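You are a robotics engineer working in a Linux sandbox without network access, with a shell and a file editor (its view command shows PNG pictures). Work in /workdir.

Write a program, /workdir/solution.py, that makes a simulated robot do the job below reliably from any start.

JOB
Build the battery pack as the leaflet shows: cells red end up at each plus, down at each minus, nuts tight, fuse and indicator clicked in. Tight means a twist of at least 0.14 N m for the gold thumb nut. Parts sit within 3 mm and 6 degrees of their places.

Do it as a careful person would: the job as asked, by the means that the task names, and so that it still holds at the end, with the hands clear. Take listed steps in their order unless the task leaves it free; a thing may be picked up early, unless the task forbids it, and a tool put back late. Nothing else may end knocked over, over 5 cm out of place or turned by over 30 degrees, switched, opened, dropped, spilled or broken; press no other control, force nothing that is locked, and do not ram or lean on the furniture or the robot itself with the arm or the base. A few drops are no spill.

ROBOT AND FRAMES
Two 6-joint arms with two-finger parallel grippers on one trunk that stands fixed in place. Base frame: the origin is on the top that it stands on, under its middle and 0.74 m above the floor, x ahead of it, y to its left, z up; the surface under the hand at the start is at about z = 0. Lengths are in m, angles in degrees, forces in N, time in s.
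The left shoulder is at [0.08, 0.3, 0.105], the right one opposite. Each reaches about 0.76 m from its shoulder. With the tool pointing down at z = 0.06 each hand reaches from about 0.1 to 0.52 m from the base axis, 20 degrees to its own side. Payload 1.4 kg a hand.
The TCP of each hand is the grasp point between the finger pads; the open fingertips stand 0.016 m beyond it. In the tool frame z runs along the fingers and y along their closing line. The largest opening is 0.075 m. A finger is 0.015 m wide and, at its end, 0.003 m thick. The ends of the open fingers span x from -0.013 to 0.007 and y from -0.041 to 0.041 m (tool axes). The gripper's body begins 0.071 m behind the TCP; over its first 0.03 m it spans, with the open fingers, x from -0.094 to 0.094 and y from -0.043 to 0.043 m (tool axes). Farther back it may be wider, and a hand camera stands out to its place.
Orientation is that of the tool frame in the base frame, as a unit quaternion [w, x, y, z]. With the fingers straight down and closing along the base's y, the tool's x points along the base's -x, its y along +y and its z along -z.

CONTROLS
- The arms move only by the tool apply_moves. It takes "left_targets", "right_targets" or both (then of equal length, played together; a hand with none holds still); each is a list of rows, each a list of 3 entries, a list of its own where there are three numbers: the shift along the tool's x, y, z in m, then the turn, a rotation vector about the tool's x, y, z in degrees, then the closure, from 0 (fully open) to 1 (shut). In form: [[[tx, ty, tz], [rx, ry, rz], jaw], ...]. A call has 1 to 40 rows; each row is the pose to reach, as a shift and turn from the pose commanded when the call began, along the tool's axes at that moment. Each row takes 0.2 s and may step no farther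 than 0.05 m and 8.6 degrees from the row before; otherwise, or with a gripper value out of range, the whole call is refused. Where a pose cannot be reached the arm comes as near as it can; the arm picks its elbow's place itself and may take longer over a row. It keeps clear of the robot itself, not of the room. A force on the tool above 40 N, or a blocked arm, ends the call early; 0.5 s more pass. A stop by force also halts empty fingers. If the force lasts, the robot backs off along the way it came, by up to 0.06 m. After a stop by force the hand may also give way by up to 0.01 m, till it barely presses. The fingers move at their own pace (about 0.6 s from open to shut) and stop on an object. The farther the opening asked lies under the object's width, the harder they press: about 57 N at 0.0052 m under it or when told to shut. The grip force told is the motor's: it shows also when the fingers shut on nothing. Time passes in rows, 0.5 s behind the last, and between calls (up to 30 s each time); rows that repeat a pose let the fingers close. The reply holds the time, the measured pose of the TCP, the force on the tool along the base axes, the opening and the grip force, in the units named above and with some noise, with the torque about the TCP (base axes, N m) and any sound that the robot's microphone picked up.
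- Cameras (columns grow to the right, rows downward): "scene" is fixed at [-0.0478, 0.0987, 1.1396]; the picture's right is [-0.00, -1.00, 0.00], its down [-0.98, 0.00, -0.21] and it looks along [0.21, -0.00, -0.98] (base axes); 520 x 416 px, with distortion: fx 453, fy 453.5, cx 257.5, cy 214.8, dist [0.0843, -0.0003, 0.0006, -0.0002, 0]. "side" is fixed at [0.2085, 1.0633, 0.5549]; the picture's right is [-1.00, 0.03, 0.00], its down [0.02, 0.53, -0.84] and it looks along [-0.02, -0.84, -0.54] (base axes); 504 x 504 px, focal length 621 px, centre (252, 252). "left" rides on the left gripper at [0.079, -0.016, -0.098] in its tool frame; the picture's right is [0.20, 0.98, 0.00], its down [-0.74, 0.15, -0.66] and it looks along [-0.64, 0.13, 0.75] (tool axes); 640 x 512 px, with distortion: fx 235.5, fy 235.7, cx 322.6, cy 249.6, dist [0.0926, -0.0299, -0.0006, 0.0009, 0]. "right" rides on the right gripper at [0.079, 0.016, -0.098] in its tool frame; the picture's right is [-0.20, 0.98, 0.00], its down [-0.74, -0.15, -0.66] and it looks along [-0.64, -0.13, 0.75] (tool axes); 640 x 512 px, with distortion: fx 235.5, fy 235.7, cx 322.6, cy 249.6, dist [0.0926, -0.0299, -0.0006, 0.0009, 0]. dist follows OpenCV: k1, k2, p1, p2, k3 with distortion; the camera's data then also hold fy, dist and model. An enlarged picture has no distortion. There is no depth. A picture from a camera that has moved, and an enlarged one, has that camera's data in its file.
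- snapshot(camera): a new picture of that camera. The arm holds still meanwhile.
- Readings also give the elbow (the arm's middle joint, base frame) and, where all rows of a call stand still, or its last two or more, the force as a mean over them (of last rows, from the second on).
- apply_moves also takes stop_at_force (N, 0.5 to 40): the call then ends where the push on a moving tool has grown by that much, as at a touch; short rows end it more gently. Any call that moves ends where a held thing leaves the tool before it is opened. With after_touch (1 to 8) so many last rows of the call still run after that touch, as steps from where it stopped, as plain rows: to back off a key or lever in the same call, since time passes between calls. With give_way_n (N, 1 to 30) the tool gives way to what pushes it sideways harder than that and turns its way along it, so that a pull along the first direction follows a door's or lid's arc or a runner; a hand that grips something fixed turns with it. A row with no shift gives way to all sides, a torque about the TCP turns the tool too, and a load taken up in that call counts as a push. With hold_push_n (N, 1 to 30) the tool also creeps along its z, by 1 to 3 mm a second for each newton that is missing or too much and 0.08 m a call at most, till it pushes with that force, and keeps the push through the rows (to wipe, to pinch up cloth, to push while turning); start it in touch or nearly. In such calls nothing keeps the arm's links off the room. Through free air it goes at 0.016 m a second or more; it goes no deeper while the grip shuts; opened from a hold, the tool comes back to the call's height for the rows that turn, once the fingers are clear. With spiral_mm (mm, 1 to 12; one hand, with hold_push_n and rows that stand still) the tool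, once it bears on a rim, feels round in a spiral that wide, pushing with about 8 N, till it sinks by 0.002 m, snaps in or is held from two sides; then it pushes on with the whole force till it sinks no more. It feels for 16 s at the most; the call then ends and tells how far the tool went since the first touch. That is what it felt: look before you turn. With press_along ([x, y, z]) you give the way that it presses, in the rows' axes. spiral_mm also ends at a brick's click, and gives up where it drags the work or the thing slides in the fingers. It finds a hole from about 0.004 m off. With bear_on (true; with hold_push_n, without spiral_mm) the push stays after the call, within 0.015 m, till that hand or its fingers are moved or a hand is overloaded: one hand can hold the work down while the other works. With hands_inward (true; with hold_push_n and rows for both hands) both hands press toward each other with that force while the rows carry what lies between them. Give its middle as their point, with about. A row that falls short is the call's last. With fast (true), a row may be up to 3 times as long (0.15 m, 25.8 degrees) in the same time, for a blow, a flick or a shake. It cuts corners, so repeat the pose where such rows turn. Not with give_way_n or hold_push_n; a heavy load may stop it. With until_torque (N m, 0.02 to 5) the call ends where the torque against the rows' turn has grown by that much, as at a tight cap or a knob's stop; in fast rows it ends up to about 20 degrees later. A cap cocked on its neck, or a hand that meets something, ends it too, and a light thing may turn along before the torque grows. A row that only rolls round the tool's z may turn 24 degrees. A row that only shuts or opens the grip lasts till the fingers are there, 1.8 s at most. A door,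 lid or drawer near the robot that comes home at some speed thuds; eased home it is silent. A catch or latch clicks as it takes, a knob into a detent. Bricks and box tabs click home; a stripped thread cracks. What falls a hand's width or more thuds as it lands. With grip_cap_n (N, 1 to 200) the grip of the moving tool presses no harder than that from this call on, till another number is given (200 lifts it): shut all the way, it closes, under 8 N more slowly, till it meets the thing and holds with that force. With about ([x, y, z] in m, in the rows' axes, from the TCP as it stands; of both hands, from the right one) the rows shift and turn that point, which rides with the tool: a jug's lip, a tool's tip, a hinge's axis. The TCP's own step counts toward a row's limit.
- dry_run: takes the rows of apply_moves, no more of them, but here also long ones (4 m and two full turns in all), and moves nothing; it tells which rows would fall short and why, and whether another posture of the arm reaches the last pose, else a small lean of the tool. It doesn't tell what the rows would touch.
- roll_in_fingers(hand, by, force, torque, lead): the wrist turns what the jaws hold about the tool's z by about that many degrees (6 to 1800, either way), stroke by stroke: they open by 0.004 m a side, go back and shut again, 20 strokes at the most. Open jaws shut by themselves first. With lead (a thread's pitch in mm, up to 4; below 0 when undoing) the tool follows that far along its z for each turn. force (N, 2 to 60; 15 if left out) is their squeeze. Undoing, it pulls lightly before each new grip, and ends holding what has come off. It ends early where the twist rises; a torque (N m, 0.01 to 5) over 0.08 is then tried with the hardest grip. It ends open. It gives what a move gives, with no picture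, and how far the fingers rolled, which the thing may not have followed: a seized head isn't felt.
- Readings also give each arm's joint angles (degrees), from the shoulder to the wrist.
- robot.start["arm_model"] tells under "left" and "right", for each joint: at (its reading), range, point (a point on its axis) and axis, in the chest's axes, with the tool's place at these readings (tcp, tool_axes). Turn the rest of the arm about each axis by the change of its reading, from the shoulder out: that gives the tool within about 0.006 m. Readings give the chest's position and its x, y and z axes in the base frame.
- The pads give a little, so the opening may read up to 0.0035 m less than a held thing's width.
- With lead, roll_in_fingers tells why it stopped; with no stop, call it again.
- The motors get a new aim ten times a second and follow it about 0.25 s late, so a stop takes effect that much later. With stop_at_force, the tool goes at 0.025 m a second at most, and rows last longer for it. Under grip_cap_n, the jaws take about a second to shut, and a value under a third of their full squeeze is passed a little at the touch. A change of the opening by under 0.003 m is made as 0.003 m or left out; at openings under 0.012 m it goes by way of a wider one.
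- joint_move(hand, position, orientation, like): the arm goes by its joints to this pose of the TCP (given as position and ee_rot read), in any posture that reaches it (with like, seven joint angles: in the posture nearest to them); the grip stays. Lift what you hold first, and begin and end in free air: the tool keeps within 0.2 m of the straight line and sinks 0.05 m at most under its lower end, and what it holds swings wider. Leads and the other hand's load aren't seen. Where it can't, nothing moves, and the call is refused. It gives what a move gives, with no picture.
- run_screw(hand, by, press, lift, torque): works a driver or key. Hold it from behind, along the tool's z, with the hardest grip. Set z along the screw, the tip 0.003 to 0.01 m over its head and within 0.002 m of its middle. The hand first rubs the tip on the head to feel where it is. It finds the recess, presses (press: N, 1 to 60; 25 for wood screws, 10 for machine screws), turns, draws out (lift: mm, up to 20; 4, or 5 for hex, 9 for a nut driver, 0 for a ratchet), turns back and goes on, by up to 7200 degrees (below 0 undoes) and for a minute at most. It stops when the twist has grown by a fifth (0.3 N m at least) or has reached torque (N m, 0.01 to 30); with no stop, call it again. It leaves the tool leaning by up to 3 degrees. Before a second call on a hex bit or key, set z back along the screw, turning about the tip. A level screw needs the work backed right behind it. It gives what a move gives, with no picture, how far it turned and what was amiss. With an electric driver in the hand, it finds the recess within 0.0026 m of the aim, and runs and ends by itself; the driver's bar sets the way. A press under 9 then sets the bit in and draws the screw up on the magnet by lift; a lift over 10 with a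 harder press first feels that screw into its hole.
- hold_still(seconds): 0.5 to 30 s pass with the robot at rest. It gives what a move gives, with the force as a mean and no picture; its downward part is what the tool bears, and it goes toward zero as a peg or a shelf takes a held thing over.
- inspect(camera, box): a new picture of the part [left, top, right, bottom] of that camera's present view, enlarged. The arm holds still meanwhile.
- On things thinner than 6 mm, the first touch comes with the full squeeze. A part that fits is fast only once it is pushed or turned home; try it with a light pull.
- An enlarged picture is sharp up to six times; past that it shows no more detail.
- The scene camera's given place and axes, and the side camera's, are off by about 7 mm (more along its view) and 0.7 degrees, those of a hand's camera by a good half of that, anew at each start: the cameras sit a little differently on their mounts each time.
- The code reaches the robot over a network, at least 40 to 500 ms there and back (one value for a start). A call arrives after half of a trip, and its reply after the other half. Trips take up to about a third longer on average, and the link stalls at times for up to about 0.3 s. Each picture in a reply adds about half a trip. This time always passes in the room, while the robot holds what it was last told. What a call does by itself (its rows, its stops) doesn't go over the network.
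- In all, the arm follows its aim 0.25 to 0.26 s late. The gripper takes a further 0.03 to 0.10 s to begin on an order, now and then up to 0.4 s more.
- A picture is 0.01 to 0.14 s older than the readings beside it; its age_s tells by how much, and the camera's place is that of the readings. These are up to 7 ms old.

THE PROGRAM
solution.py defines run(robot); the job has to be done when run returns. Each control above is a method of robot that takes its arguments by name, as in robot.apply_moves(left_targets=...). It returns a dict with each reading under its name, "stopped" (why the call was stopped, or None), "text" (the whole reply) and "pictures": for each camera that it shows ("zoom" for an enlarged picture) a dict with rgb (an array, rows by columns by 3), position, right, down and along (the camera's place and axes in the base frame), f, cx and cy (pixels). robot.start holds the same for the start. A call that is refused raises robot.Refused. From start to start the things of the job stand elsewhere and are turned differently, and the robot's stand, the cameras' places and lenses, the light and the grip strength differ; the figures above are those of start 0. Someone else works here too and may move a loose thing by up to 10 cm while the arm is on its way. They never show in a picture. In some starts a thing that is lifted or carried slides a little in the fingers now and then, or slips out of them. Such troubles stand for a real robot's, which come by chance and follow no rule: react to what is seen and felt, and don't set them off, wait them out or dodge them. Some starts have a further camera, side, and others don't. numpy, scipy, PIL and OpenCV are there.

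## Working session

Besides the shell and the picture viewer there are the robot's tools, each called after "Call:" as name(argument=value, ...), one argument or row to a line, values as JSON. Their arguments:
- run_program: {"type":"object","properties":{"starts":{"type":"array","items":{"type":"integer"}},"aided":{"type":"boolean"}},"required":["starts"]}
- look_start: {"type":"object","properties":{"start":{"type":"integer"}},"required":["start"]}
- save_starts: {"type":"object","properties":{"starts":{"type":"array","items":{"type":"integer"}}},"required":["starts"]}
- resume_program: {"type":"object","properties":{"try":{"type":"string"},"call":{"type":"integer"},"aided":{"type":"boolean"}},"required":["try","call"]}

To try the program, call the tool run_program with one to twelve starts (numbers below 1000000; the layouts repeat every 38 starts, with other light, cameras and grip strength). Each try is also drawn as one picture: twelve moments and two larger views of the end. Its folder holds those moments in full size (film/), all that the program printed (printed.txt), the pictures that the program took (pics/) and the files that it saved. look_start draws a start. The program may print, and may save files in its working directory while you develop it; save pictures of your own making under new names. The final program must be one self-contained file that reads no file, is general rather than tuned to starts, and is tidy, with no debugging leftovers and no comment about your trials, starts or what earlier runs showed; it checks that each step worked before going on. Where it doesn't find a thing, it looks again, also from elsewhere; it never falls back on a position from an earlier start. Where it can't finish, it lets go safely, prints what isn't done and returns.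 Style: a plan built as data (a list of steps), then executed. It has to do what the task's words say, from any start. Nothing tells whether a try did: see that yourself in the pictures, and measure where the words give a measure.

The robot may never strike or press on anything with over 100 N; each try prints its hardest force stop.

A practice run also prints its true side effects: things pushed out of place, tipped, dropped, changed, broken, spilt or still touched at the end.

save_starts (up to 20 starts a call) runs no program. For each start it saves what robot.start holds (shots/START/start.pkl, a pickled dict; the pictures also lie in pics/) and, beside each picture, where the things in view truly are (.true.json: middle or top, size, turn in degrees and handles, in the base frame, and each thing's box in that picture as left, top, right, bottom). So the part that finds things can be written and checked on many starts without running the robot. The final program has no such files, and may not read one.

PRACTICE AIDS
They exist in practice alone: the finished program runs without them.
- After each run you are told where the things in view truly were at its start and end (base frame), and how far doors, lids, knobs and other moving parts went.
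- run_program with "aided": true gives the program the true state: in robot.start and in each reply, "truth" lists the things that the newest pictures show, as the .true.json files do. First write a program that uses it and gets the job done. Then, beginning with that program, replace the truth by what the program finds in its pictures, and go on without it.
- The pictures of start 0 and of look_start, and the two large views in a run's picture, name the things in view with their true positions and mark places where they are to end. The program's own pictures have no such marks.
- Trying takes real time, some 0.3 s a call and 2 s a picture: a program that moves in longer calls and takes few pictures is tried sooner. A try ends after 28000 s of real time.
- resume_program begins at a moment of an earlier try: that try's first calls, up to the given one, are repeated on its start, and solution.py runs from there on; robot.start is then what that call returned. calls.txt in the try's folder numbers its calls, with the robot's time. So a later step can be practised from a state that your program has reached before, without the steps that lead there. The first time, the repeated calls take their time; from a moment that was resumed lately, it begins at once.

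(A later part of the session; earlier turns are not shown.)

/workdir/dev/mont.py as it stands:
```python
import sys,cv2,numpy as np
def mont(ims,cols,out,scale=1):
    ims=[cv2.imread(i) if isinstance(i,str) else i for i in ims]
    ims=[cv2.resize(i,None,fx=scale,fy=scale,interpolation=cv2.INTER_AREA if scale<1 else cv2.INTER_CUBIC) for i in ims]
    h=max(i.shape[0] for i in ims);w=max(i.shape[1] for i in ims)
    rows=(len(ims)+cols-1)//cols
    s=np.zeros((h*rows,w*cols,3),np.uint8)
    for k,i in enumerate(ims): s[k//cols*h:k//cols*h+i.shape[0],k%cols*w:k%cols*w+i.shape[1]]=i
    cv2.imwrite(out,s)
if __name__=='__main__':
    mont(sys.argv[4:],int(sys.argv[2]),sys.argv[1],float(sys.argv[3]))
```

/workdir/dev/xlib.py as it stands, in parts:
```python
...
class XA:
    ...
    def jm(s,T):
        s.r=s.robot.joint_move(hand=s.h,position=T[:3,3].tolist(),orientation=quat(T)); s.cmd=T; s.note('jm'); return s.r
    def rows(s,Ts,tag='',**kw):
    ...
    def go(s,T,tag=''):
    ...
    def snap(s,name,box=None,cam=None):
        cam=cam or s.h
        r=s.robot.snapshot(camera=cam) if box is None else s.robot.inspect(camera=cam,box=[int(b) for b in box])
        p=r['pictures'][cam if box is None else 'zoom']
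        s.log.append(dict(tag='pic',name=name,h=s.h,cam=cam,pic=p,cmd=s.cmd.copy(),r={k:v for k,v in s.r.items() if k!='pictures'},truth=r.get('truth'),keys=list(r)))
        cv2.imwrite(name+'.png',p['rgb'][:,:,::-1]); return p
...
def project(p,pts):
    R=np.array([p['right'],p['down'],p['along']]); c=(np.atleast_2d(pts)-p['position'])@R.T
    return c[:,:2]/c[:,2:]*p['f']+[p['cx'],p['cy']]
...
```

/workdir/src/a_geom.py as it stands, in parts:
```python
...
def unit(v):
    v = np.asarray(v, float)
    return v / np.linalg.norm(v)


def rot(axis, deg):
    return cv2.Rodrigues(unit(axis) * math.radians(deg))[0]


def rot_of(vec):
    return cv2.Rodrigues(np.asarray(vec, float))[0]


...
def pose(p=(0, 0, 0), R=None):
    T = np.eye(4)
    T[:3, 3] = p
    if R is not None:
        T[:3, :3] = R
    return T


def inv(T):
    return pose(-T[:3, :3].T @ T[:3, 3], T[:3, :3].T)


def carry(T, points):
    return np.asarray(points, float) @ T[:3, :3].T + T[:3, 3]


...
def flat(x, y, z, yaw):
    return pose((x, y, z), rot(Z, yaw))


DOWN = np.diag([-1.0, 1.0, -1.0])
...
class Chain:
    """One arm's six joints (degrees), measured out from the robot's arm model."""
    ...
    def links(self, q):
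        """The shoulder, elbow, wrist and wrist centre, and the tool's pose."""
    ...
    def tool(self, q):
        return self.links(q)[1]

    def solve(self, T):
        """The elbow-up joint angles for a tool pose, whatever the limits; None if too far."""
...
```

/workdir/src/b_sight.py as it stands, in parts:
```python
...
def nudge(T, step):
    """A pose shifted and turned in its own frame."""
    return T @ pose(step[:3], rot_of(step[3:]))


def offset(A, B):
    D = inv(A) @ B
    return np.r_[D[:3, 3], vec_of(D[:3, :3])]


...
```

```bash
cd /workdir; cat > dev/armfit2.py <<'E'
from geo import *
from scipy.optimize import least_squares
from xlib import read_pose
np.set_printoptions(precision=2,suppress=True,linewidth=200)
st=pickle.load(open('shots/0/start.pkl','rb'))
c=Chain(st['arm_model']['left'],np.array(st['chest position']))
data,M0=pickle.load(open('dev/armdata.pkl','rb'))
U=np.array([1000]*3+[57.3]*3)
def res(x,raw=False):
    out=[]
    for q,T,I,sg,sc in data:
        C=c.tool(q+x[:6])@nudge(M0,x[6:12]/U)
        B=nudge(flat(0.321,0.236,0,44),x[12:18]/U)
        out.append(offset(C@T,B)*U)
    out=np.array(out)
    if raw: return out
    return np.r_[(out/[.7,.7,.7,.2,.2,.2]).ravel(),x[:6]/3,x[6:9]/4,x[9:12]/0.5,x[12:18]/20]
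r=least_squares(res,np.zeros(18),loss='soft_l1');x=r.x
print(x)
for o,(q,T,I,sg,sc) in zip(res(x,True),data): print(o,round(sc,2),np.sqrt(np.diag(np.linalg.inv(I)))*U,q.round(0))
E
python3 dev/armfit2.py
```

```text
[ -0.29   0.07   0.1    3.12  -0.05   1.24  -4.61   3.4   -3.95  -0.21   0.25   0.35 -10.21  10.7    7.52   0.35   0.8   -0.23]
[ 0.58  0.24  0.6  -0.14 -0.03  0.21] 0.95 [0.11 0.18 0.37 0.2  0.19 0.12] [ 45. -15. 113.  83. 102. -53.]
[-0.93  0.03  0.14  0.15  0.09 -0.24] 0.95 [0.08 0.14 0.24 0.16 0.14 0.1 ] [ 34. -19. 114.  70.  98. -41.]
[ 0.36 -0.43 -0.98 -0.18 -0.14  0.14] 0.94 [0.24 0.07 0.35 0.1  0.15 0.05] [40. 12. 86. 84. 99. 30.]
[-0.06 -0.13  0.31  0.01  0.09 -0.13] 0.95 [0.1  0.2  0.38 0.24 0.12 0.09] [  3. -12. 103.  80.  86.   3.]
[ 0.04  0.72  0.34  0.12 -0.    0.07] 0.96 [0.1  0.12 0.26 0.17 0.11 0.06] [ 22.  -2. 103.  75. 101.  89.]
[-0.04  1.12  2.88  2.94 -0.35  0.59] 0.71 [0.09 0.26 0.26 0.18 0.13 0.15] [-16. -32. 122.  70.  62. -59.]
[ 0.37  0.03  0.06 -0.2  -0.07  0.13] 0.97 [0.2  0.11 0.35 0.13 0.15 0.06] [ 31.  -3. 100.  82.  98.  28.]
[-0.86 -0.07 -0.05 -0.03  0.12 -0.12] 0.94 [0.1  0.06 0.28 0.13 0.25 0.05] [-16.  -7. 112.  71.  70.  80.]
[ 1.56 -0.04  0.32 -0.07 -0.11  0.17] 0.96 [0.09 0.14 0.37 0.23 0.14 0.09] [ -6.  -6. 102.  83.  77.  15.]
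[ 0.23  0.64 -0.26 -0.01 -0.05  0.18] 0.96 [0.09 0.14 0.32 0.17 0.15 0.09] [ 32.  -6.  99.  83.  92. -32.]
[-0.79 -0.92 -0.4  -0.26 -0.09 -0.16] 0.95 [0.08 0.11 0.27 0.16 0.16 0.09] [ 19.   7.  95.  80.  94. -27.]
[ 1.06  0.29  0.01 -0.08 -0.19  0.15] 0.82 [0.24 0.26 0.42 0.26 0.16 0.1 ] [ 21. -30. 122.  63.  80.  13.]
[-0.35 -0.61  0.25 -0.1   0.02 -0.1 ] 0.89 [0.07 0.12 0.23 0.2  0.15 0.09] [  9.   1. 102.  78.  90. 111.]
[-0.69 -0.42  0.03 -0.06  0.14 -0.07] 0.91 [0.08 0.19 0.26 0.2  0.13 0.12] [  4.  -7. 104.  78.  91. -43.]
[0.52 0.6  0.21 0.19 0.25 0.16] 0.83 [0.09 0.12 0.35 0.26 0.21 0.1 ] [ 29.  -5. 100.  80. 103. -64.]
[ 0.19 -0.22 -0.39  0.23 -0.09 -0.26] 0.88 [0.13 0.25 0.27 0.16 0.1  0.1 ] [-15.   4.  99.  81.  59. -92.]
[ 0.04  1.04 -0.56  0.04  0.07  0.11] 0.96 [0.09 0.12 0.24 0.16 0.16 0.1 ] [ 13.   3.  98.  74.  81. -43.]
[ 0.61 -0.41 -0.31 -0.2  -0.07  0.07] 0.98 [0.09 0.07 0.29 0.13 0.15 0.05] [13.  1. 97. 82. 93. 45.]
[ 0.48 -0.95 -0.01 -0.02 -0.21 -0.22] 0.95 [0.07 0.17 0.19 0.17 0.12 0.12] [ -6.  -4. 106.  84.  62. -57.]
[ 0.39  0.33 -0.02  0.04 -0.06  0.23] 0.93 [0.14 0.08 0.37 0.17 0.22 0.06] [  17.    6.   90.   84.   89. -104.]
[-1.09 -0.01 -0.09 -0.02  0.32 -0.08] 0.96 [0.11 0.06 0.31 0.12 0.18 0.06] [-18.  -3. 111.  70.  67.  94.]
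[ 0.29  0.77 -0.43 -0.12 -0.01  0.16] 0.94 [0.17 0.17 0.29 0.14 0.11 0.06] [ 43. -16. 115.  69. 104.   7.]
[-0.61 -0.1   0.23  0.16 -0.06 -0.14] 0.91 [0.1  0.17 0.36 0.26 0.15 0.09] [  7.  -9. 101.  79.  72.  -9.]
[ 0.65  0.34  0.08 -0.01  0.16  0.15] 0.88 [0.08 0.13 0.28 0.19 0.15 0.1 ] [ 17.  -3.  98.  82.  94. -56.]
[0.38 0.36 0.03 0.09 0.13 0.05] 0.97 [0.06 0.11 0.21 0.14 0.07 0.05] [ 25.  -8. 106.  67. 110. 102.]
[-0.51 -0.53 -0.55 -0.15  0.1  -0.12] 0.88 [0.08 0.1  0.27 0.15 0.16 0.09] [ 24.   4.  94.  82. 102. -52.]
[-1.21 -0.29 -0.09  0.02  0.18 -0.22] 0.96 [0.07 0.12 0.27 0.16 0.1  0.06] [ 23.  -9.  98.  81. 101.  -7.]
[-0.23 -0.44 -0.15  0.06 -0.17 -0.16] 0.94 [0.08 0.09 0.25 0.14 0.15 0.08] [ 20.   9.  93.  79.  87. -20.]
[-0.16 -0.1   0.57  0.21  0.03 -0.14] 0.96 [0.08 0.15 0.26 0.16 0.12 0.08] [ 18. -19. 102.  78.  82. -27.]
[-0.77 -0.22  0.01  0.04 -0.   -0.12] 0.96 [0.09 0.12 0.34 0.22 0.13 0.07] [12.  5. 90. 80. 88. 66.]
```

```bash
cd /workdir; cat > dev/armfit3.py <<'E'
from geo import *
from scipy.optimize import least_squares
np.set_printoptions(precision=2,suppress=True,linewidth=200)
st=pickle.load(open('shots/0/start.pkl','rb'))
c=Chain(st['arm_model']['left'],np.array(st['chest position']))
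data,M0=pickle.load(open('dev/armdata.pkl','rb'))
data=[d for d in data if d[4]>0.8]
U=np.array([1000]*3+[57.3]*3)
def torques(q):
    J,T=c.links(q)
    pts=[(J[0]+J[1])/2,(J[1]+J[2])/2,J[2],J[3],carry(T,[-0.02,0,-0.09])]
    ms=[1.4,1.0,0.45,0.4,0.9]
    sw=rot(Z,c.sense[0]*q[0]); ay=sw[:,1]
    a4=sw@rot(Y,q[1]+q[2]+q[3]-180)@X*c.sense[1]; a5=-T[:3,2]*c.sense[2]
    tq=lambda o,a,k:sum(np.cross(p-o,[0,0,-9.81*m])@a for p,m in list(zip(pts,ms))[k:])
    return np.array([0,tq(J[0],ay,0),tq(J[1],ay,1),tq(J[2],ay,3),tq(J[3],a4,4),tq(J[3],a5,4)])
TAU=[torques(d[0]) for d in data]
import copy
def run(use):
    def res(x,raw=False):
        out=[]
        cc=copy.copy(c)
        if 'len' in use:
            cc.upper+=x[39]*1e-3;cc.fore+=x[40]*1e-3;cc.neck+=x[41]*1e-3;cc.shoulder=c.shoulder+[x[42]*1e-3,0]
        for (q,T,I,sg,sc),tau in zip(data,TAU):
            dq=x[:6]+('comp' in use)*x[18:24]*tau+('play' in use)*x[24:30]*np.tanh(tau/0.03)+('dir' in use)*x[30:36]*sg
            C=cc.tool(q+dq)@nudge(M0,x[6:12]/U)
            B=nudge(flat(0.321,0.236,0,0),x[12:18]/U)@flat(0,0,0,44)
            out.append(offset(C@T,B)*U)
        out=np.array(out)
        if raw: return out
        return np.r_[(out/[.3,.3,.3,.1,.1,.1]).ravel(),x[:6]/3,x[6:9]/4,x[9:12]/0.5,x[12:18]/(20 if 'free' in use else np.array([.3,.3,.1,.02,.02,.3])),x[18:]/3]
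    r=least_squares(res,np.zeros(43));x=r.x
    print(use,'cost %.0f'%r.cost,'rms',res(x,True).std(0),'\n off',x[:6],'mount',x[6:12],'base',x[12:18],'\n comp',x[18:24],'play',x[24:30],'dir',x[30:36],'len',x[39:])
    return res(x,True)
for use in(['dir'],['dir','free'],['dir','comp'],['dir','comp','play'],['dir','len'],['dir','comp','play','len'],['dir','comp','play','free']): o=run(use)
print(np.c_[o,[d[3][0] for d in data]][:14])
E
python3 dev/armfit3.py
```

```text
['dir'] cost 838 rms [0.9  1.05 0.72 0.19 0.18 0.09] 
 off [-0.77  0.69 -0.18  2.13  0.13  1.2 ] mount [-4.6  -0.99  0.47 -0.17  0.29  0.42] base [-6.69  1.59  0.13 -0.13  0.09  0.21] 
 comp [-0.  0.  0. -0. -0. -0.] play [ 0. -0. -0. -0. -0. -0.] dir [-0.2  -0.03  0.07 -0.04 -0.   -0.02] len [0. 0. 0. 0.]
['dir', 'free'] cost 101 rms [0.32 0.35 0.28 0.12 0.12 0.05] 
 off [-0.32  0.27  0.1   3.   -0.07  1.28] mount [-4.51  3.5  -4.21 -0.23  0.23  0.36] base [-14.35   0.49   7.04  -0.3    0.89  -0.17] 
 comp [ 0.  0. -0.  0.  0. -0.] play [-0. -0. -0.  0.  0.  0.] dir [-0.17 -0.01 -0.01 -0.04 -0.02 -0.01] len [0. 0. 0. 0.]
['dir', 'comp'] cost 697 rms [1.01 0.87 0.48 0.21 0.19 0.1 ] 
 off [-0.72  1.54 -1.58  2.21  0.19  1.18] mount [-4.57 -1.48  0.78 -0.25  0.27  0.39] base [-5.65  1.36  0.07 -0.11  0.08  0.15] 
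 comp [ 0.   -0.12  0.2   0.27 -0.38  1.  ] play [ 0. -0. -0. -0.  0.  0.] dir [-0.22  0.01  0.   -0.02 -0.03 -0.03] len [0. 0. 0. 0.]
['dir', 'comp', 'play'] cost 689 rms [1.   0.88 0.47 0.21 0.18 0.1 ] 
 off [-0.73  0.77 -0.84  2.21  0.19  1.17] mount [-4.58 -1.5   0.78 -0.25  0.26  0.39] base [-5.65  1.36  0.07 -0.11  0.08  0.14] 
 comp [-0.   -0.12  0.21  0.15 -0.63  2.34] play [ 0.    0.77 -0.84  0.03  0.06 -0.07] dir [-0.22  0.   -0.   -0.01 -0.03 -0.03] len [0. 0. 0. 0.]
['dir', 'len'] cost 707 rms [1.11 1.05 0.39 0.17 0.18 0.11] 
 off [-0.76 -0.21  1.93  0.98  0.17  1.17] mount [-4.65 -3.04  2.38 -0.19  0.29  0.42] base [-4.77  1.13  0.15 -0.11  0.11  0.17] 
 comp [-0.  0. -0. -0. -0. -0.] play [ 0. -0. -0. -0.  0.  0.] dir [-0.23  0.01  0.03 -0.03 -0.03 -0.03] len [ 0.82 -0.25 -7.55  6.54]
['dir', 'comp', 'play', 'len'] cost 633 rms [1.09 0.9  0.38 0.15 0.18 0.11] 
 off [-0.73 -0.21  0.94  1.8   0.19  1.18] mount [-4.58 -2.57  1.88 -0.21  0.27  0.4 ] base [-4.8   1.15  0.06 -0.11  0.09  0.15] 
 comp [ 0.   -0.   -0.11  0.58 -0.47  1.17] play [-0.   -0.21  0.94  0.03  0.06 -0.02] dir [-0.23  0.   -0.   -0.   -0.03 -0.03] len [ 1.63  0.96 -2.15  6.39]
['dir', 'comp', 'play', 'free'] cost 68 rms [0.26 0.33 0.22 0.1  0.09 0.04] 
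 off [-0.33  0.11  0.48  2.18 -0.07  1.3 ] mount [-4.52  2.15 -3.08 -0.11  0.23  0.35] base [-15.     0.56   0.65  -0.24   1.16  -0.14] 
 comp [ 0.    0.04 -0.    0.31  0.55  1.06] play [ 0.    0.11  0.48  0.07  0.03 -0.04] dir [-0.15 -0.03 -0.01  0.01 -0.02 -0.02] len [0. 0. 0. 0.]
[[ 0.02  0.27  0.41 -0.02 -0.02  0.01  1.  ]
 [-0.25 -0.19  0.01  0.04  0.07 -0.09 -1.  ]
 [-0.   -0.46 -0.36 -0.15 -0.09 -0.02  1.  ]
 [ 0.31  0.19  0.08  0.01  0.03  0.   -1.  ]
 [-0.5   0.3   0.28  0.17  0.02 -0.06  1.  ]
 [-0.16  0.28  0.05 -0.08 -0.03 -0.01  1.  ]
 [-0.1   0.12 -0.09 -0.04  0.09  0.05 -1.  ]
 [ 0.4   0.1   0.03  0.06 -0.05  0.03  1.  ]
 [-0.26  0.82 -0.36  0.08 -0.04  0.01  1.  ]
 [-0.1  -0.34 -0.08 -0.15 -0.13 -0.   -1.  ]
 [ 0.46 -0.51 -0.32 -0.21 -0.13  0.03  1.  ]
 [ 0.23 -0.42  0.36 -0.08  0.05  0.07 -1.  ]
 [-0.14  0.31 -0.14  0.06  0.02  0.06 -1.  ]
 [ 0.22 -0.11  0.14  0.17  0.15 -0.03  1.  ]]
```

```bash
cd /workdir; cat > dev/armfit4.py <<'E'
exec(open('dev/armfit3.py').read().split('import copy')[0])
def run(use):
    def res(x,raw=False):
        out=[]
        for (q,T,I,sg,sc),tau in zip(data,TAU):
            ex=x[36]*sg*np.eye(6)[0]+('comp' in use)*x[24:30]*tau
            A=c.tool(q+x[:6]+ex); 
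            if 'sep' in use: A[:3,3]=c.tool(q+x[18:24]+ex)[:3,3]
            if 'rotw' in use: A[:3,:3]=rot_of(x[15:18]/57.3)@A[:3,:3]
            if 'shift' in use: A[:3,3]+=x[12:15]/1000
            if 'mount' in use: A=pose((0.06,0.3,0))@pose(x[30:33]/1000,rot_of(x[33:36]/57.3))@pose((-0.06,-0.3,0))@A
            C=A@nudge(M0,x[6:12]/U)
            B=flat(0.321+x[37]/1000,0.236+x[38]/1000,0,44+x[39])
            out.append(offset(C@T,B)*U)
        out=np.array(out)
        if raw: return out
        return np.r_[(out/[.3,.3,.3,.1,.1,.1]).ravel(),x[:6]/3,x[6:9]/4,x[9:12]/0.5,x[12:15]/20,x[15:30]/3,x[30:33]/20,x[33:37]/3,x[37:]/0.3]
    r=least_squares(res,np.zeros(40));x=r.x
    print(use,'cost %.0f'%r.cost,'rms',res(x,True).std(0),'\n off',x[:6],'cam',x[6:12],'\n shift',x[12:15],'rotw',x[15:18],'sep',x[18:24],'\n comp',x[24:30],'mount',x[30:36],x[36:])
    return res(x,True)
for use in(['sep'],['shift'],['shift','comp'],['rotw','shift'],['rotw','shift','comp'],['sep','shift'],['sep','shift','rotw'],['mount'],['mount','comp']): o=run(use)
E
python3 dev/armfit4.py
```

```text
['sep'] cost 846 rms [0.94 1.   0.82 0.17 0.2  0.11] 
 off [-1.45  0.86  0.86  0.86  0.38  0.88] cam [-7.64 -0.75 -0.93 -0.16  0.22  0.38] 
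 shift [0. 0. 0.] rotw [-0. -0. -0.] sep [-0.73 -0.13  0.83  1.14 -0.13 -3.22] 
 comp [-0. -0.  0. -0. -0.  0.] mount [-0. -0.  0.  0. -0. -0.] [-0.21 -7.06  1.61  0.56]
['shift'] cost 295 rms [0.48 0.56 0.56 0.19 0.18 0.09] 
 off [-0.67 -0.64 -0.15  3.39  0.23  1.09] cam [-5.16  3.52 -4.21 -0.19  0.31  0.46] 
 shift [ 13.21  -3.43 -11.71] rotw [-0.  0.  0.] sep [-0. -0.  0.  0. -0. -0.] 
 comp [ 0. -0.  0.  0.  0.  0.] mount [ 0.  0. -0.  0.  0. -0.] [-0.17 -0.    0.   -0.01]
['shift', 'comp'] cost 258 rms [0.47 0.55 0.49 0.17 0.17 0.09] 
 off [-0.62 -0.63  0.11  3.08  0.25  1.14] cam [-5.21  4.   -4.71 -0.24  0.28  0.44] 
 shift [ 12.93  -3.16 -11.09] rotw [0. 0. 0.] sep [ 0. -0. -0.  0.  0. -0.] 
 comp [-0.    0.01  0.01  0.17 -0.46  1.33] mount [ 0. -0. -0. -0.  0. -0.] [-0.16 -0.    0.   -0.01]
['rotw', 'shift'] cost 155 rms [0.38 0.32 0.57 0.13 0.14 0.06] 
 off [-0.53 -0.24  0.12  3.22 -0.11  1.19] cam [-4.82  4.24 -4.93 -0.22  0.29  0.32] 
 shift [ 13.3   -2.36 -10.2 ] rotw [ 0.36 -0.63 -0.03] sep [ 0. -0. -0. -0. -0. -0.] 
 comp [-0.  0.  0. -0.  0. -0.] mount [ 0.  0. -0.  0.  0.  0.] [-0.15 -0.    0.   -0.  ]
['rotw', 'shift', 'comp'] cost 138 rms [0.38 0.32 0.51 0.11 0.14 0.06] 
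 off [-0.51 -0.26  1.77  2.63 -0.1   1.25] cam [-4.77  3.87 -4.66 -0.22  0.26  0.35] 
 shift [13.16 -2.18 -7.23] rotw [ 0.36 -0.61 -0.02] sep [ 0.  0. -0.  0.  0. -0.] 
 comp [-0.    0.   -0.19  0.4  -0.04  0.56] mount [ 0. -0. -0.  0.  0. -0.] [-0.15 -0.    0.   -0.  ]
['sep', 'shift'] cost 210 rms [0.4  0.33 0.52 0.18 0.19 0.09] 
 off [-0.83  0.87  0.87  0.87  0.37  0.86] cam [-4.7   3.9  -4.36 -0.17  0.28  0.35] 
 shift [13.96 -1.72 -9.95] rotw [ 0. -0. -0.] sep [-0.43 -0.5   0.22  3.17 -0.23  1.33] 
 comp [-0.  0. -0.  0. -0.  0.] mount [ 0. -0.  0. -0.  0. -0.] [-0.16 -0.    0.   -0.01]
['sep', 'shift', 'rotw'] cost 143 rms [0.37 0.32 0.54 0.12 0.13 0.06] 
 off [-0.29  1.08  1.09  1.09  0.03  1.16] cam [-5.94  3.88 -5.01 -0.22  0.24  0.34] 
 shift [ 12.74  -1.92 -10.34] rotw [ 0.19 -0.75  0.29] sep [-0.5  -0.47  0.23  2.91 -0.18 -0.57] 
 comp [ 0. -0. -0.  0.  0. -0.] mount [-0.  0.  0.  0.  0.  0.] [-0.16 -0.    0.   -0.01]
['mount'] cost 112 rms [0.36 0.36 0.31 0.13 0.13 0.06] 
 off [-0.25  0.19  0.21  2.94 -0.07  1.26] cam [-4.54  3.86 -4.6  -0.23  0.24  0.36] 
 shift [ 0. -0.  0.] rotw [ 0. -0. -0.] sep [-0.  0.  0.  0. -0.  0.] 
 comp [ 0. -0.  0.  0. -0. -0.] mount [ 14.44  -1.29 -10.76   0.3   -0.86   0.25] [-0.16 -0.    0.   -0.  ]
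['mount', 'comp'] cost 85 rms [0.33 0.33 0.25 0.11 0.1  0.05] 
 off [-0.24  0.15  1.07  2.22 -0.06  1.29] cam [-4.52  2.36 -3.24 -0.12  0.24  0.36] 
 shift [ 0. -0. -0.] rotw [ 0.  0. -0.] sep [-0.  0.  0. -0. -0.  0.] 
 comp [-0.    0.04 -0.02  0.53  0.62  0.21] mount [14.85 -1.31 -5.76  0.23 -1.1   0.24] [-0.15 -0.    0.    0.  ]
```

```bash
cd /workdir; cat > solution.py <<'E'
import sys; sys.path.insert(0,'/workdir/dev')
from xlib import *
def run(robot):
    log=[]; rng=np.random.default_rng(1)
    a=XA(robot,'left',log)
    sc=robot.start['pictures']['scene']
    a.jm(pose((0.30,0.27,0.135),DOWN))
    try:
        p=np.array([0.42,0.1,0.36]); v=unit(p-sc['position']); zt=unit(np.cross(Y,-v)); 
        if zt[0]<0: zt=-zt
        R0=np.c_[np.cross(Y,zt),Y,zt]
        for roll in (0,45,90,-45,-90):
            a.go(pose(p,R0@rot(Z,roll)))
            for jaw in ((0,1) if roll in(0,90) else (0,)):
                a.jaw=jaw; a.rows([a.cmd]*5)
                c=project(sc,carry(a.T,[0,0,-0.035]))[0]
                a.snap(f'g{roll}_{jaw}',[c[0]-45,c[1]-36,c[0]+45,c[1]+36],'scene')
                if jaw==0:
                    c=project(sc,carry(a.T,[0,0,-0.11]))[0]
                    a.snap(f'w{roll}_{jaw}',[c[0]-125,c[1]-100,c[0]+125,c[1]+100],'scene')
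        a.jaw=0
        a.go(pose((0.22,0.15,0.15),DOWN))
        for jaw in(0,0.3,0.6,0.75,1):
            a.jaw=jaw; a.rows([a.cmd]*5); print(a.r['left_gripper_width'],a.r['left_grip_force'])
            a.snap(f'h{jaw}',[215,150,440,330]); a.snap(f'f{jaw}')
    finally:
        pickle.dump(log,open('log.pkl','wb'))
E
```

```text
(no output)
```

Call:
run_program(
  starts=[0],
)

```text
start 0: the program crashed; ended at 16 s after 11 calls; force stops 0; side effects: none; picture: runs/008_start0/film.png
truly, at the start (base frame, m): pack base middle [0.321, 0.236, 0.046], turned 44.0 degrees; lithium cell middle [0.256, 0.032, 0.037], turned -71.0 degrees; lithium cell middle [0.272, -0.017, 0.037], turned -71.0 degrees; lithium cell middle [0.289, -0.066, 0.037], turned -71.0 degrees; lithium cell middle [0.307, 0.049, 0.037], turned -71.0 degrees; lithium cell middle [0.323, 0.0, 0.037], turned -71.0 degrees; lithium cell middle [0.34, -0.049, 0.037], turned -71.0 degrees; spacer frame middle [0.343, 0.529, 0.02], turned -98.0 degrees; contact bridge middle [0.412, 0.519, 0.021], turned -98.0 degrees; gold thumb nut middle [0.132, 0.168, 0.007], turned 106.0 degrees; gold thumb nut middle [0.179, -0.039, 0.007], turned 81.0 degrees; plug-in fuse middle [0.184, 0.363, 0.005], turned -141.0 degrees; charge indicator middle [0.167, 0.26, 0.008], turned 158.0 degrees; switch plate middle [0.37, -0.385, 0.021], turned -90.0 degrees; plate rest middle [0.33, -0.385, 0.009], turned -90.0 degrees; keypad board middle [0.29, -0.385, 0.027], turned -90.0 degrees
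truly, at the end (base frame, m): pack base middle [0.321, 0.236, 0.046], turned 44.0 degrees; lithium cell middle [0.256, 0.032, 0.037], turned -71.0 degrees; lithium cell middle [0.272, -0.017, 0.037], turned -71.0 degrees; lithium cell middle [0.289, -0.066, 0.037], turned -71.0 degrees; lithium cell middle [0.307, 0.049, 0.037], turned -71.0 degrees; lithium cell middle [0.323, 0.0, 0.037], turned -71.0 degrees; lithium cell middle [0.34, -0.049, 0.037], turned -71.0 degrees; spacer frame middle [0.343, 0.529, 0.02], turned -98.0 degrees; contact bridge middle [0.412, 0.519, 0.021], turned -98.0 degrees; gold thumb nut middle [0.132, 0.168, 0.007], turned 106.0 degrees; gold thumb nut middle [0.179, -0.039, 0.007], turned 81.0 degrees; plug-in fuse middle [0.184, 0.363, 0.005], turned -141.0 degrees; charge indicator middle [0.167, 0.26, 0.008], turned 158.0 degrees; switch plate middle [0.37, -0.385, 0.021], turned -90.0 degrees; plate rest middle [0.33, -0.385, 0.009], turned -90.0 degrees; keypad board middle [0.29, -0.385, 0.027], turned -90.0 degrees
Traceback (most recent call last):
  File "solution.py", line 13, in run
    a.go(pose(p,R0@rot(Z,roll)))
    ~~~~^^^^^^^^^^^^^^^^^^^^^^^^
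  File "/workdir/dev/xlib.py", line 41, in go
    assert s.c.room(q1)>0,(q1,T)
           ^^^^^^^^^^^^^^
AssertionError: (array([  48.3112,    9.2815,  128.4089,  -89.7478,  129.8167, -120.0159]), array([[ 0.    , -0.5145,  0.8575,  0.42  ],
       [ 1.    ,  0.    ,  0.    ,  0.1   ],
       [-0.    ,  0.8575,  0.5145,  0.36  ],
       [ 0.    ,  0.    ,  0.    ,  1.    ]]))
```

```bash
cd /workdir/runs/008_start0; python3 ../../dev/mont.py ../../view/a.png 4 0.95 g0_0.png g0_1.png g90_0.png g45_0.png w0_0.png w90_0.png w-90_0.png w45_0.png;  python3 ../../dev/mont.py ../../view/b.png 3 0.8 h0.png h0.6.png h1.png
```

```text
[ WARN:0@0.015] global loadsave.cpp:275 findDecoder imread_('g90_0.png'): can't open/read file: check file path/integrity
[ WARN:0@0.023] global loadsave.cpp:275 findDecoder imread_('w90_0.png'): can't open/read file: check file path/integrity
[ WARN:0@0.023] global loadsave.cpp:275 findDecoder imread_('w-90_0.png'): can't open/read file: check file path/integrity
Traceback (most recent call last):
  File "/workdir/runs/008_start0/../../dev/mont.py", line 11, in <module>
    mont(sys.argv[4:],int(sys.argv[2]),sys.argv[1],float(sys.argv[3]))
    ~~~~^^^^^^^^^^^^^^^^^^^^^^^^^^^^^^^^^^^^^^^^^^^^^^^^^^^^^^^^^^^^^^
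  File "/workdir/runs/008_start0/../../dev/mont.py", line 4, in mont
    ims=[cv2.resize(i,None,fx=scale,fy=scale,interpolation=cv2.INTER_AREA if scale<1 else cv2.INTER_CUBIC) for i in ims]
         ~~~~~~~~~~^^^^^^^^^^^^^^^^^^^^^^^^^^^^^^^^^^^^^^^^^^^^^^^^^^^^^^^^^^^^^^^^^^^^^^^^^^^^^^^^^^^^^^^
cv2.error: OpenCV(4.12.0) /io/opencv/modules/imgproc/src/resize.cpp:4208: error: (-215:Assertion failed) !ssize.empty() in function 'resize'

[ WARN:0@0.006] global loadsave.cpp:275 findDecoder imread_('h0.png'): can't open/read file: check file path/integrity
[ WARN:0@0.006] global loadsave.cpp:275 findDecoder imread_('h0.6.png'): can't open/read file: check file path/integrity
[ WARN:0@0.006] global loadsave.cpp:275 findDecoder imread_('h1.png'): can't open/read file: check file path/integrity
Traceback (most recent call last):
  File "/workdir/runs/008_start0/../../dev/mont.py", line 11, in <module>
    mont(sys.argv[4:],int(sys.argv[2]),sys.argv[1],float(sys.argv[3]))
    ~~~~^^^^^^^^^^^^^^^^^^^^^^^^^^^^^^^^^^^^^^^^^^^^^^^^^^^^^^^^^^^^^^
  File "/workdir/runs/008_start0/../../dev/mont.py", line 4, in mont
    ims=[cv2.resize(i,None,fx=scale,fy=scale,interpolation=cv2.INTER_AREA if scale<1 else cv2.INTER_CUBIC) for i in ims]
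         ~~~~~~~~~~^^^^^^^^^^^^^^^^^^^^^^^^^^^^^^^^^^^^^^^^^^^^^^^^^^^^^^^^^^^^^^^^^^^^^^^^^^^^^^^^^^^^^^^
cv2.error: OpenCV(4.12.0) /io/opencv/modules/imgproc/src/resize.cpp:4208: error: (-215:Assertion failed) !ssize.empty() in function 'resize'
```

View /workdir/view/a.png

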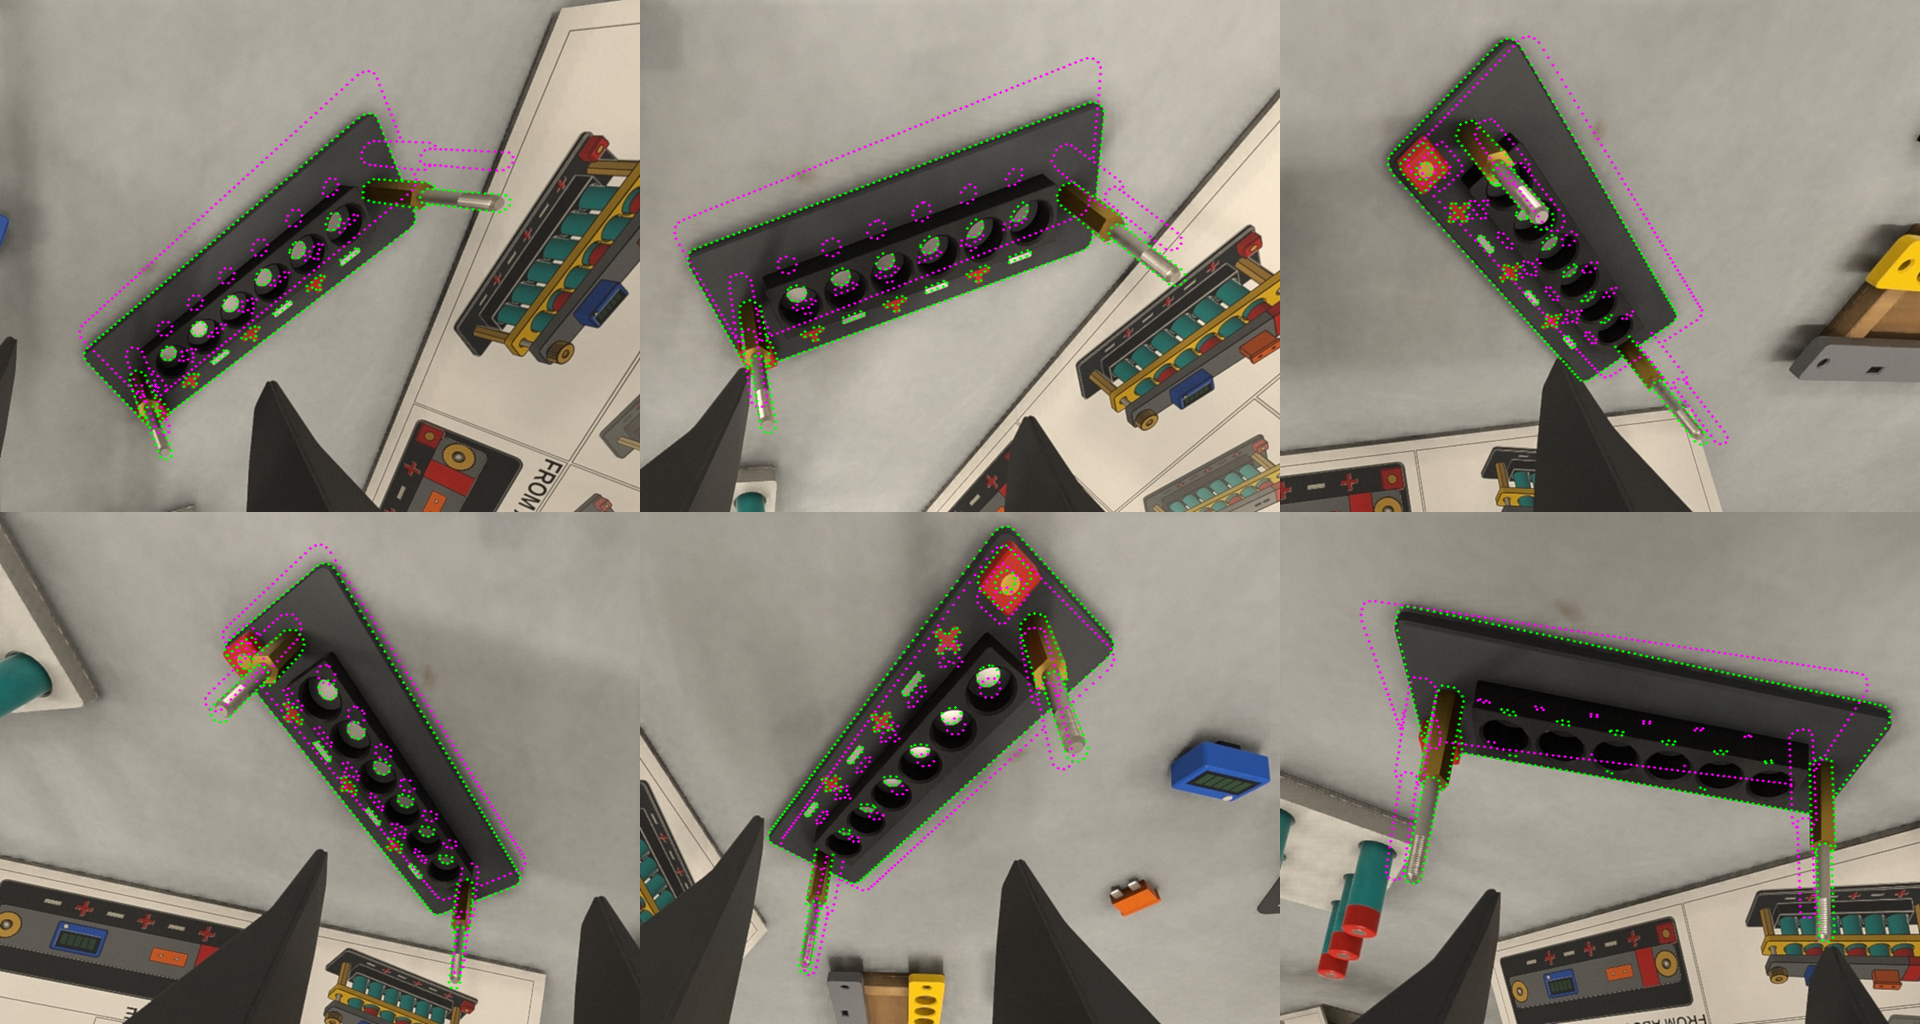

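View /workdir/view/b.png

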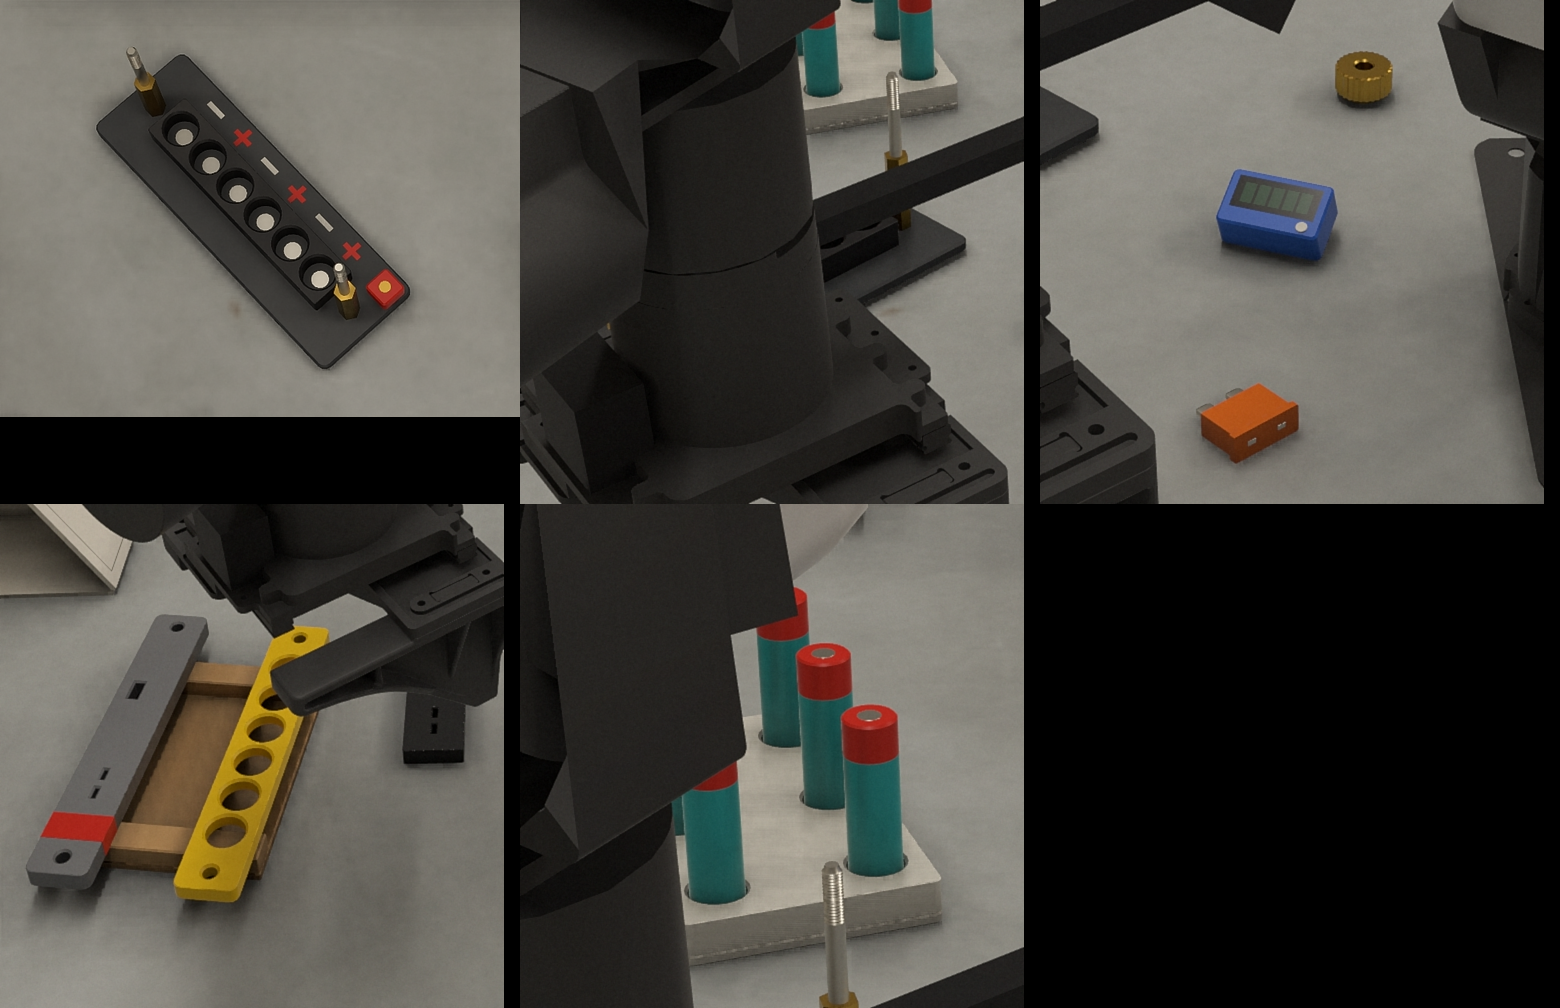

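```bash
cd /workdir; rm view/a.png view/b.png; sed -i 's/p=np.array(\[0.42,0.1,0.36\]); v=unit(p-sc\[.position.\]); zt=unit(np.cross(Y,-v)); /p=np.array([0.40,0.12,0.36]); v=unit(p-sc["position"]); zt=unit(np.cross([0.45,0.9,0],-v)); /; s/R0=np.c_\[np.cross(Y,zt),Y,zt\]/R0=np.c_[v,np.cross(zt,v),zt]/' solution.py; python3 - <<'E'
import sys; sys.path.insert(0,'/workdir/dev')
from xlib import *
st=pickle.load(open('/workdir/shots/0/start.pkl','rb'));sc=st['pictures']['scene']
c=Chain(st['arm_model']['left'],np.array(st['chest position']))
p=np.array([0.40,0.12,0.36]); v=unit(p-sc["position"]); zt=unit(np.cross([0.45,0.9,0],-v))
if zt[0]<0: zt=-zt
R0=np.c_[v,np.cross(zt,v),zt]
for r in(0,45,90,-45,-90): print(c.solve(pose(p,R0@rot(Z,r))),project(sc,p))
E
```

```text
[ 31.7814 -25.8313 141.5886 -52.4882  94.6614 -16.4587] [[245.507   71.2004]]
[ 38.2721 -20.9749 143.1573 -59.3036 100.4499 -64.4225] [[245.507   71.2004]]
[  38.6854  -13.4894  145.5865  -69.2537  100.8176 -109.6143] [[245.507   71.2004]]
[ 23.0425 -25.117  142.2113 -53.7733  86.8517  32.4658] [[245.507   71.2004]]
[ 18.3071 -19.2315 144.5734 -62.2175  82.6236  79.6077] [[245.507   71.2004]]
```

Call:
run_program(
  starts=[0],
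)

```text
start 0: the program ran to its end; ended at 52 s after 41 calls; force stops 0; side effects: none; picture: runs/009_start0/film.png
truly, at the start (base frame, m): pack base middle [0.321, 0.236, 0.046], turned 44.0 degrees; lithium cell middle [0.256, 0.032, 0.037], turned -71.0 degrees; lithium cell middle [0.272, -0.017, 0.037], turned -71.0 degrees; lithium cell middle [0.289, -0.066, 0.037], turned -71.0 degrees; lithium cell middle [0.307, 0.049, 0.037], turned -71.0 degrees; lithium cell middle [0.323, 0.0, 0.037], turned -71.0 degrees; lithium cell middle [0.34, -0.049, 0.037], turned -71.0 degrees; spacer frame middle [0.343, 0.529, 0.02], turned -98.0 degrees; contact bridge middle [0.412, 0.519, 0.021], turned -98.0 degrees; gold thumb nut middle [0.132, 0.168, 0.007], turned 106.0 degrees; gold thumb nut middle [0.179, -0.039, 0.007], turned 81.0 degrees; plug-in fuse middle [0.184, 0.363, 0.005], turned -141.0 degrees; charge indicator middle [0.167, 0.26, 0.008], turned 158.0 degrees; switch plate middle [0.37, -0.385, 0.021], turned -90.0 degrees; plate rest middle [0.33, -0.385, 0.009], turned -90.0 degrees; keypad board middle [0.29, -0.385, 0.027], turned -90.0 degrees
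truly, at the end (base frame, m): pack base middle [0.321, 0.236, 0.046], turned 44.0 degrees; lithium cell middle [0.256, 0.032, 0.037], turned -71.0 degrees; lithium cell middle [0.272, -0.017, 0.037], turned -71.0 degrees; lithium cell middle [0.289, -0.066, 0.037], turned -71.0 degrees; lithium cell middle [0.307, 0.049, 0.037], turned -71.0 degrees; lithium cell middle [0.323, 0.0, 0.037], turned -71.0 degrees; lithium cell middle [0.34, -0.049, 0.037], turned -71.0 degrees; spacer frame middle [0.343, 0.529, 0.02], turned -98.0 degrees; contact bridge middle [0.412, 0.519, 0.021], turned -98.0 degrees; gold thumb nut middle [0.132, 0.168, 0.007], turned 106.0 degrees; gold thumb nut middle [0.179, -0.039, 0.007], turned 81.0 degrees; plug-in fuse middle [0.184, 0.363, 0.005], turned -141.0 degrees; charge indicator middle [0.167, 0.26, 0.008], turned 158.0 degrees; switch plate middle [0.37, -0.385, 0.021], turned -90.0 degrees; plate rest middle [0.33, -0.385, 0.009], turned -90.0 degrees; keypad board middle [0.29, -0.385, 0.027], turned -90.0 degrees
0.0748 0.0
0.0528 0.1
0.0296 0.1
0.0186 0.1
0.0 43.6
```

```bash
cd /workdir/runs/009_start0; python3 ../../dev/mont.py ../../view/a.png 4 0.9 g0_0.png g0_1.png g90_0.png g45_0.png w0_0.png w90_0.png w-90_0.png h0.6.png
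```

```text
(no output)
```

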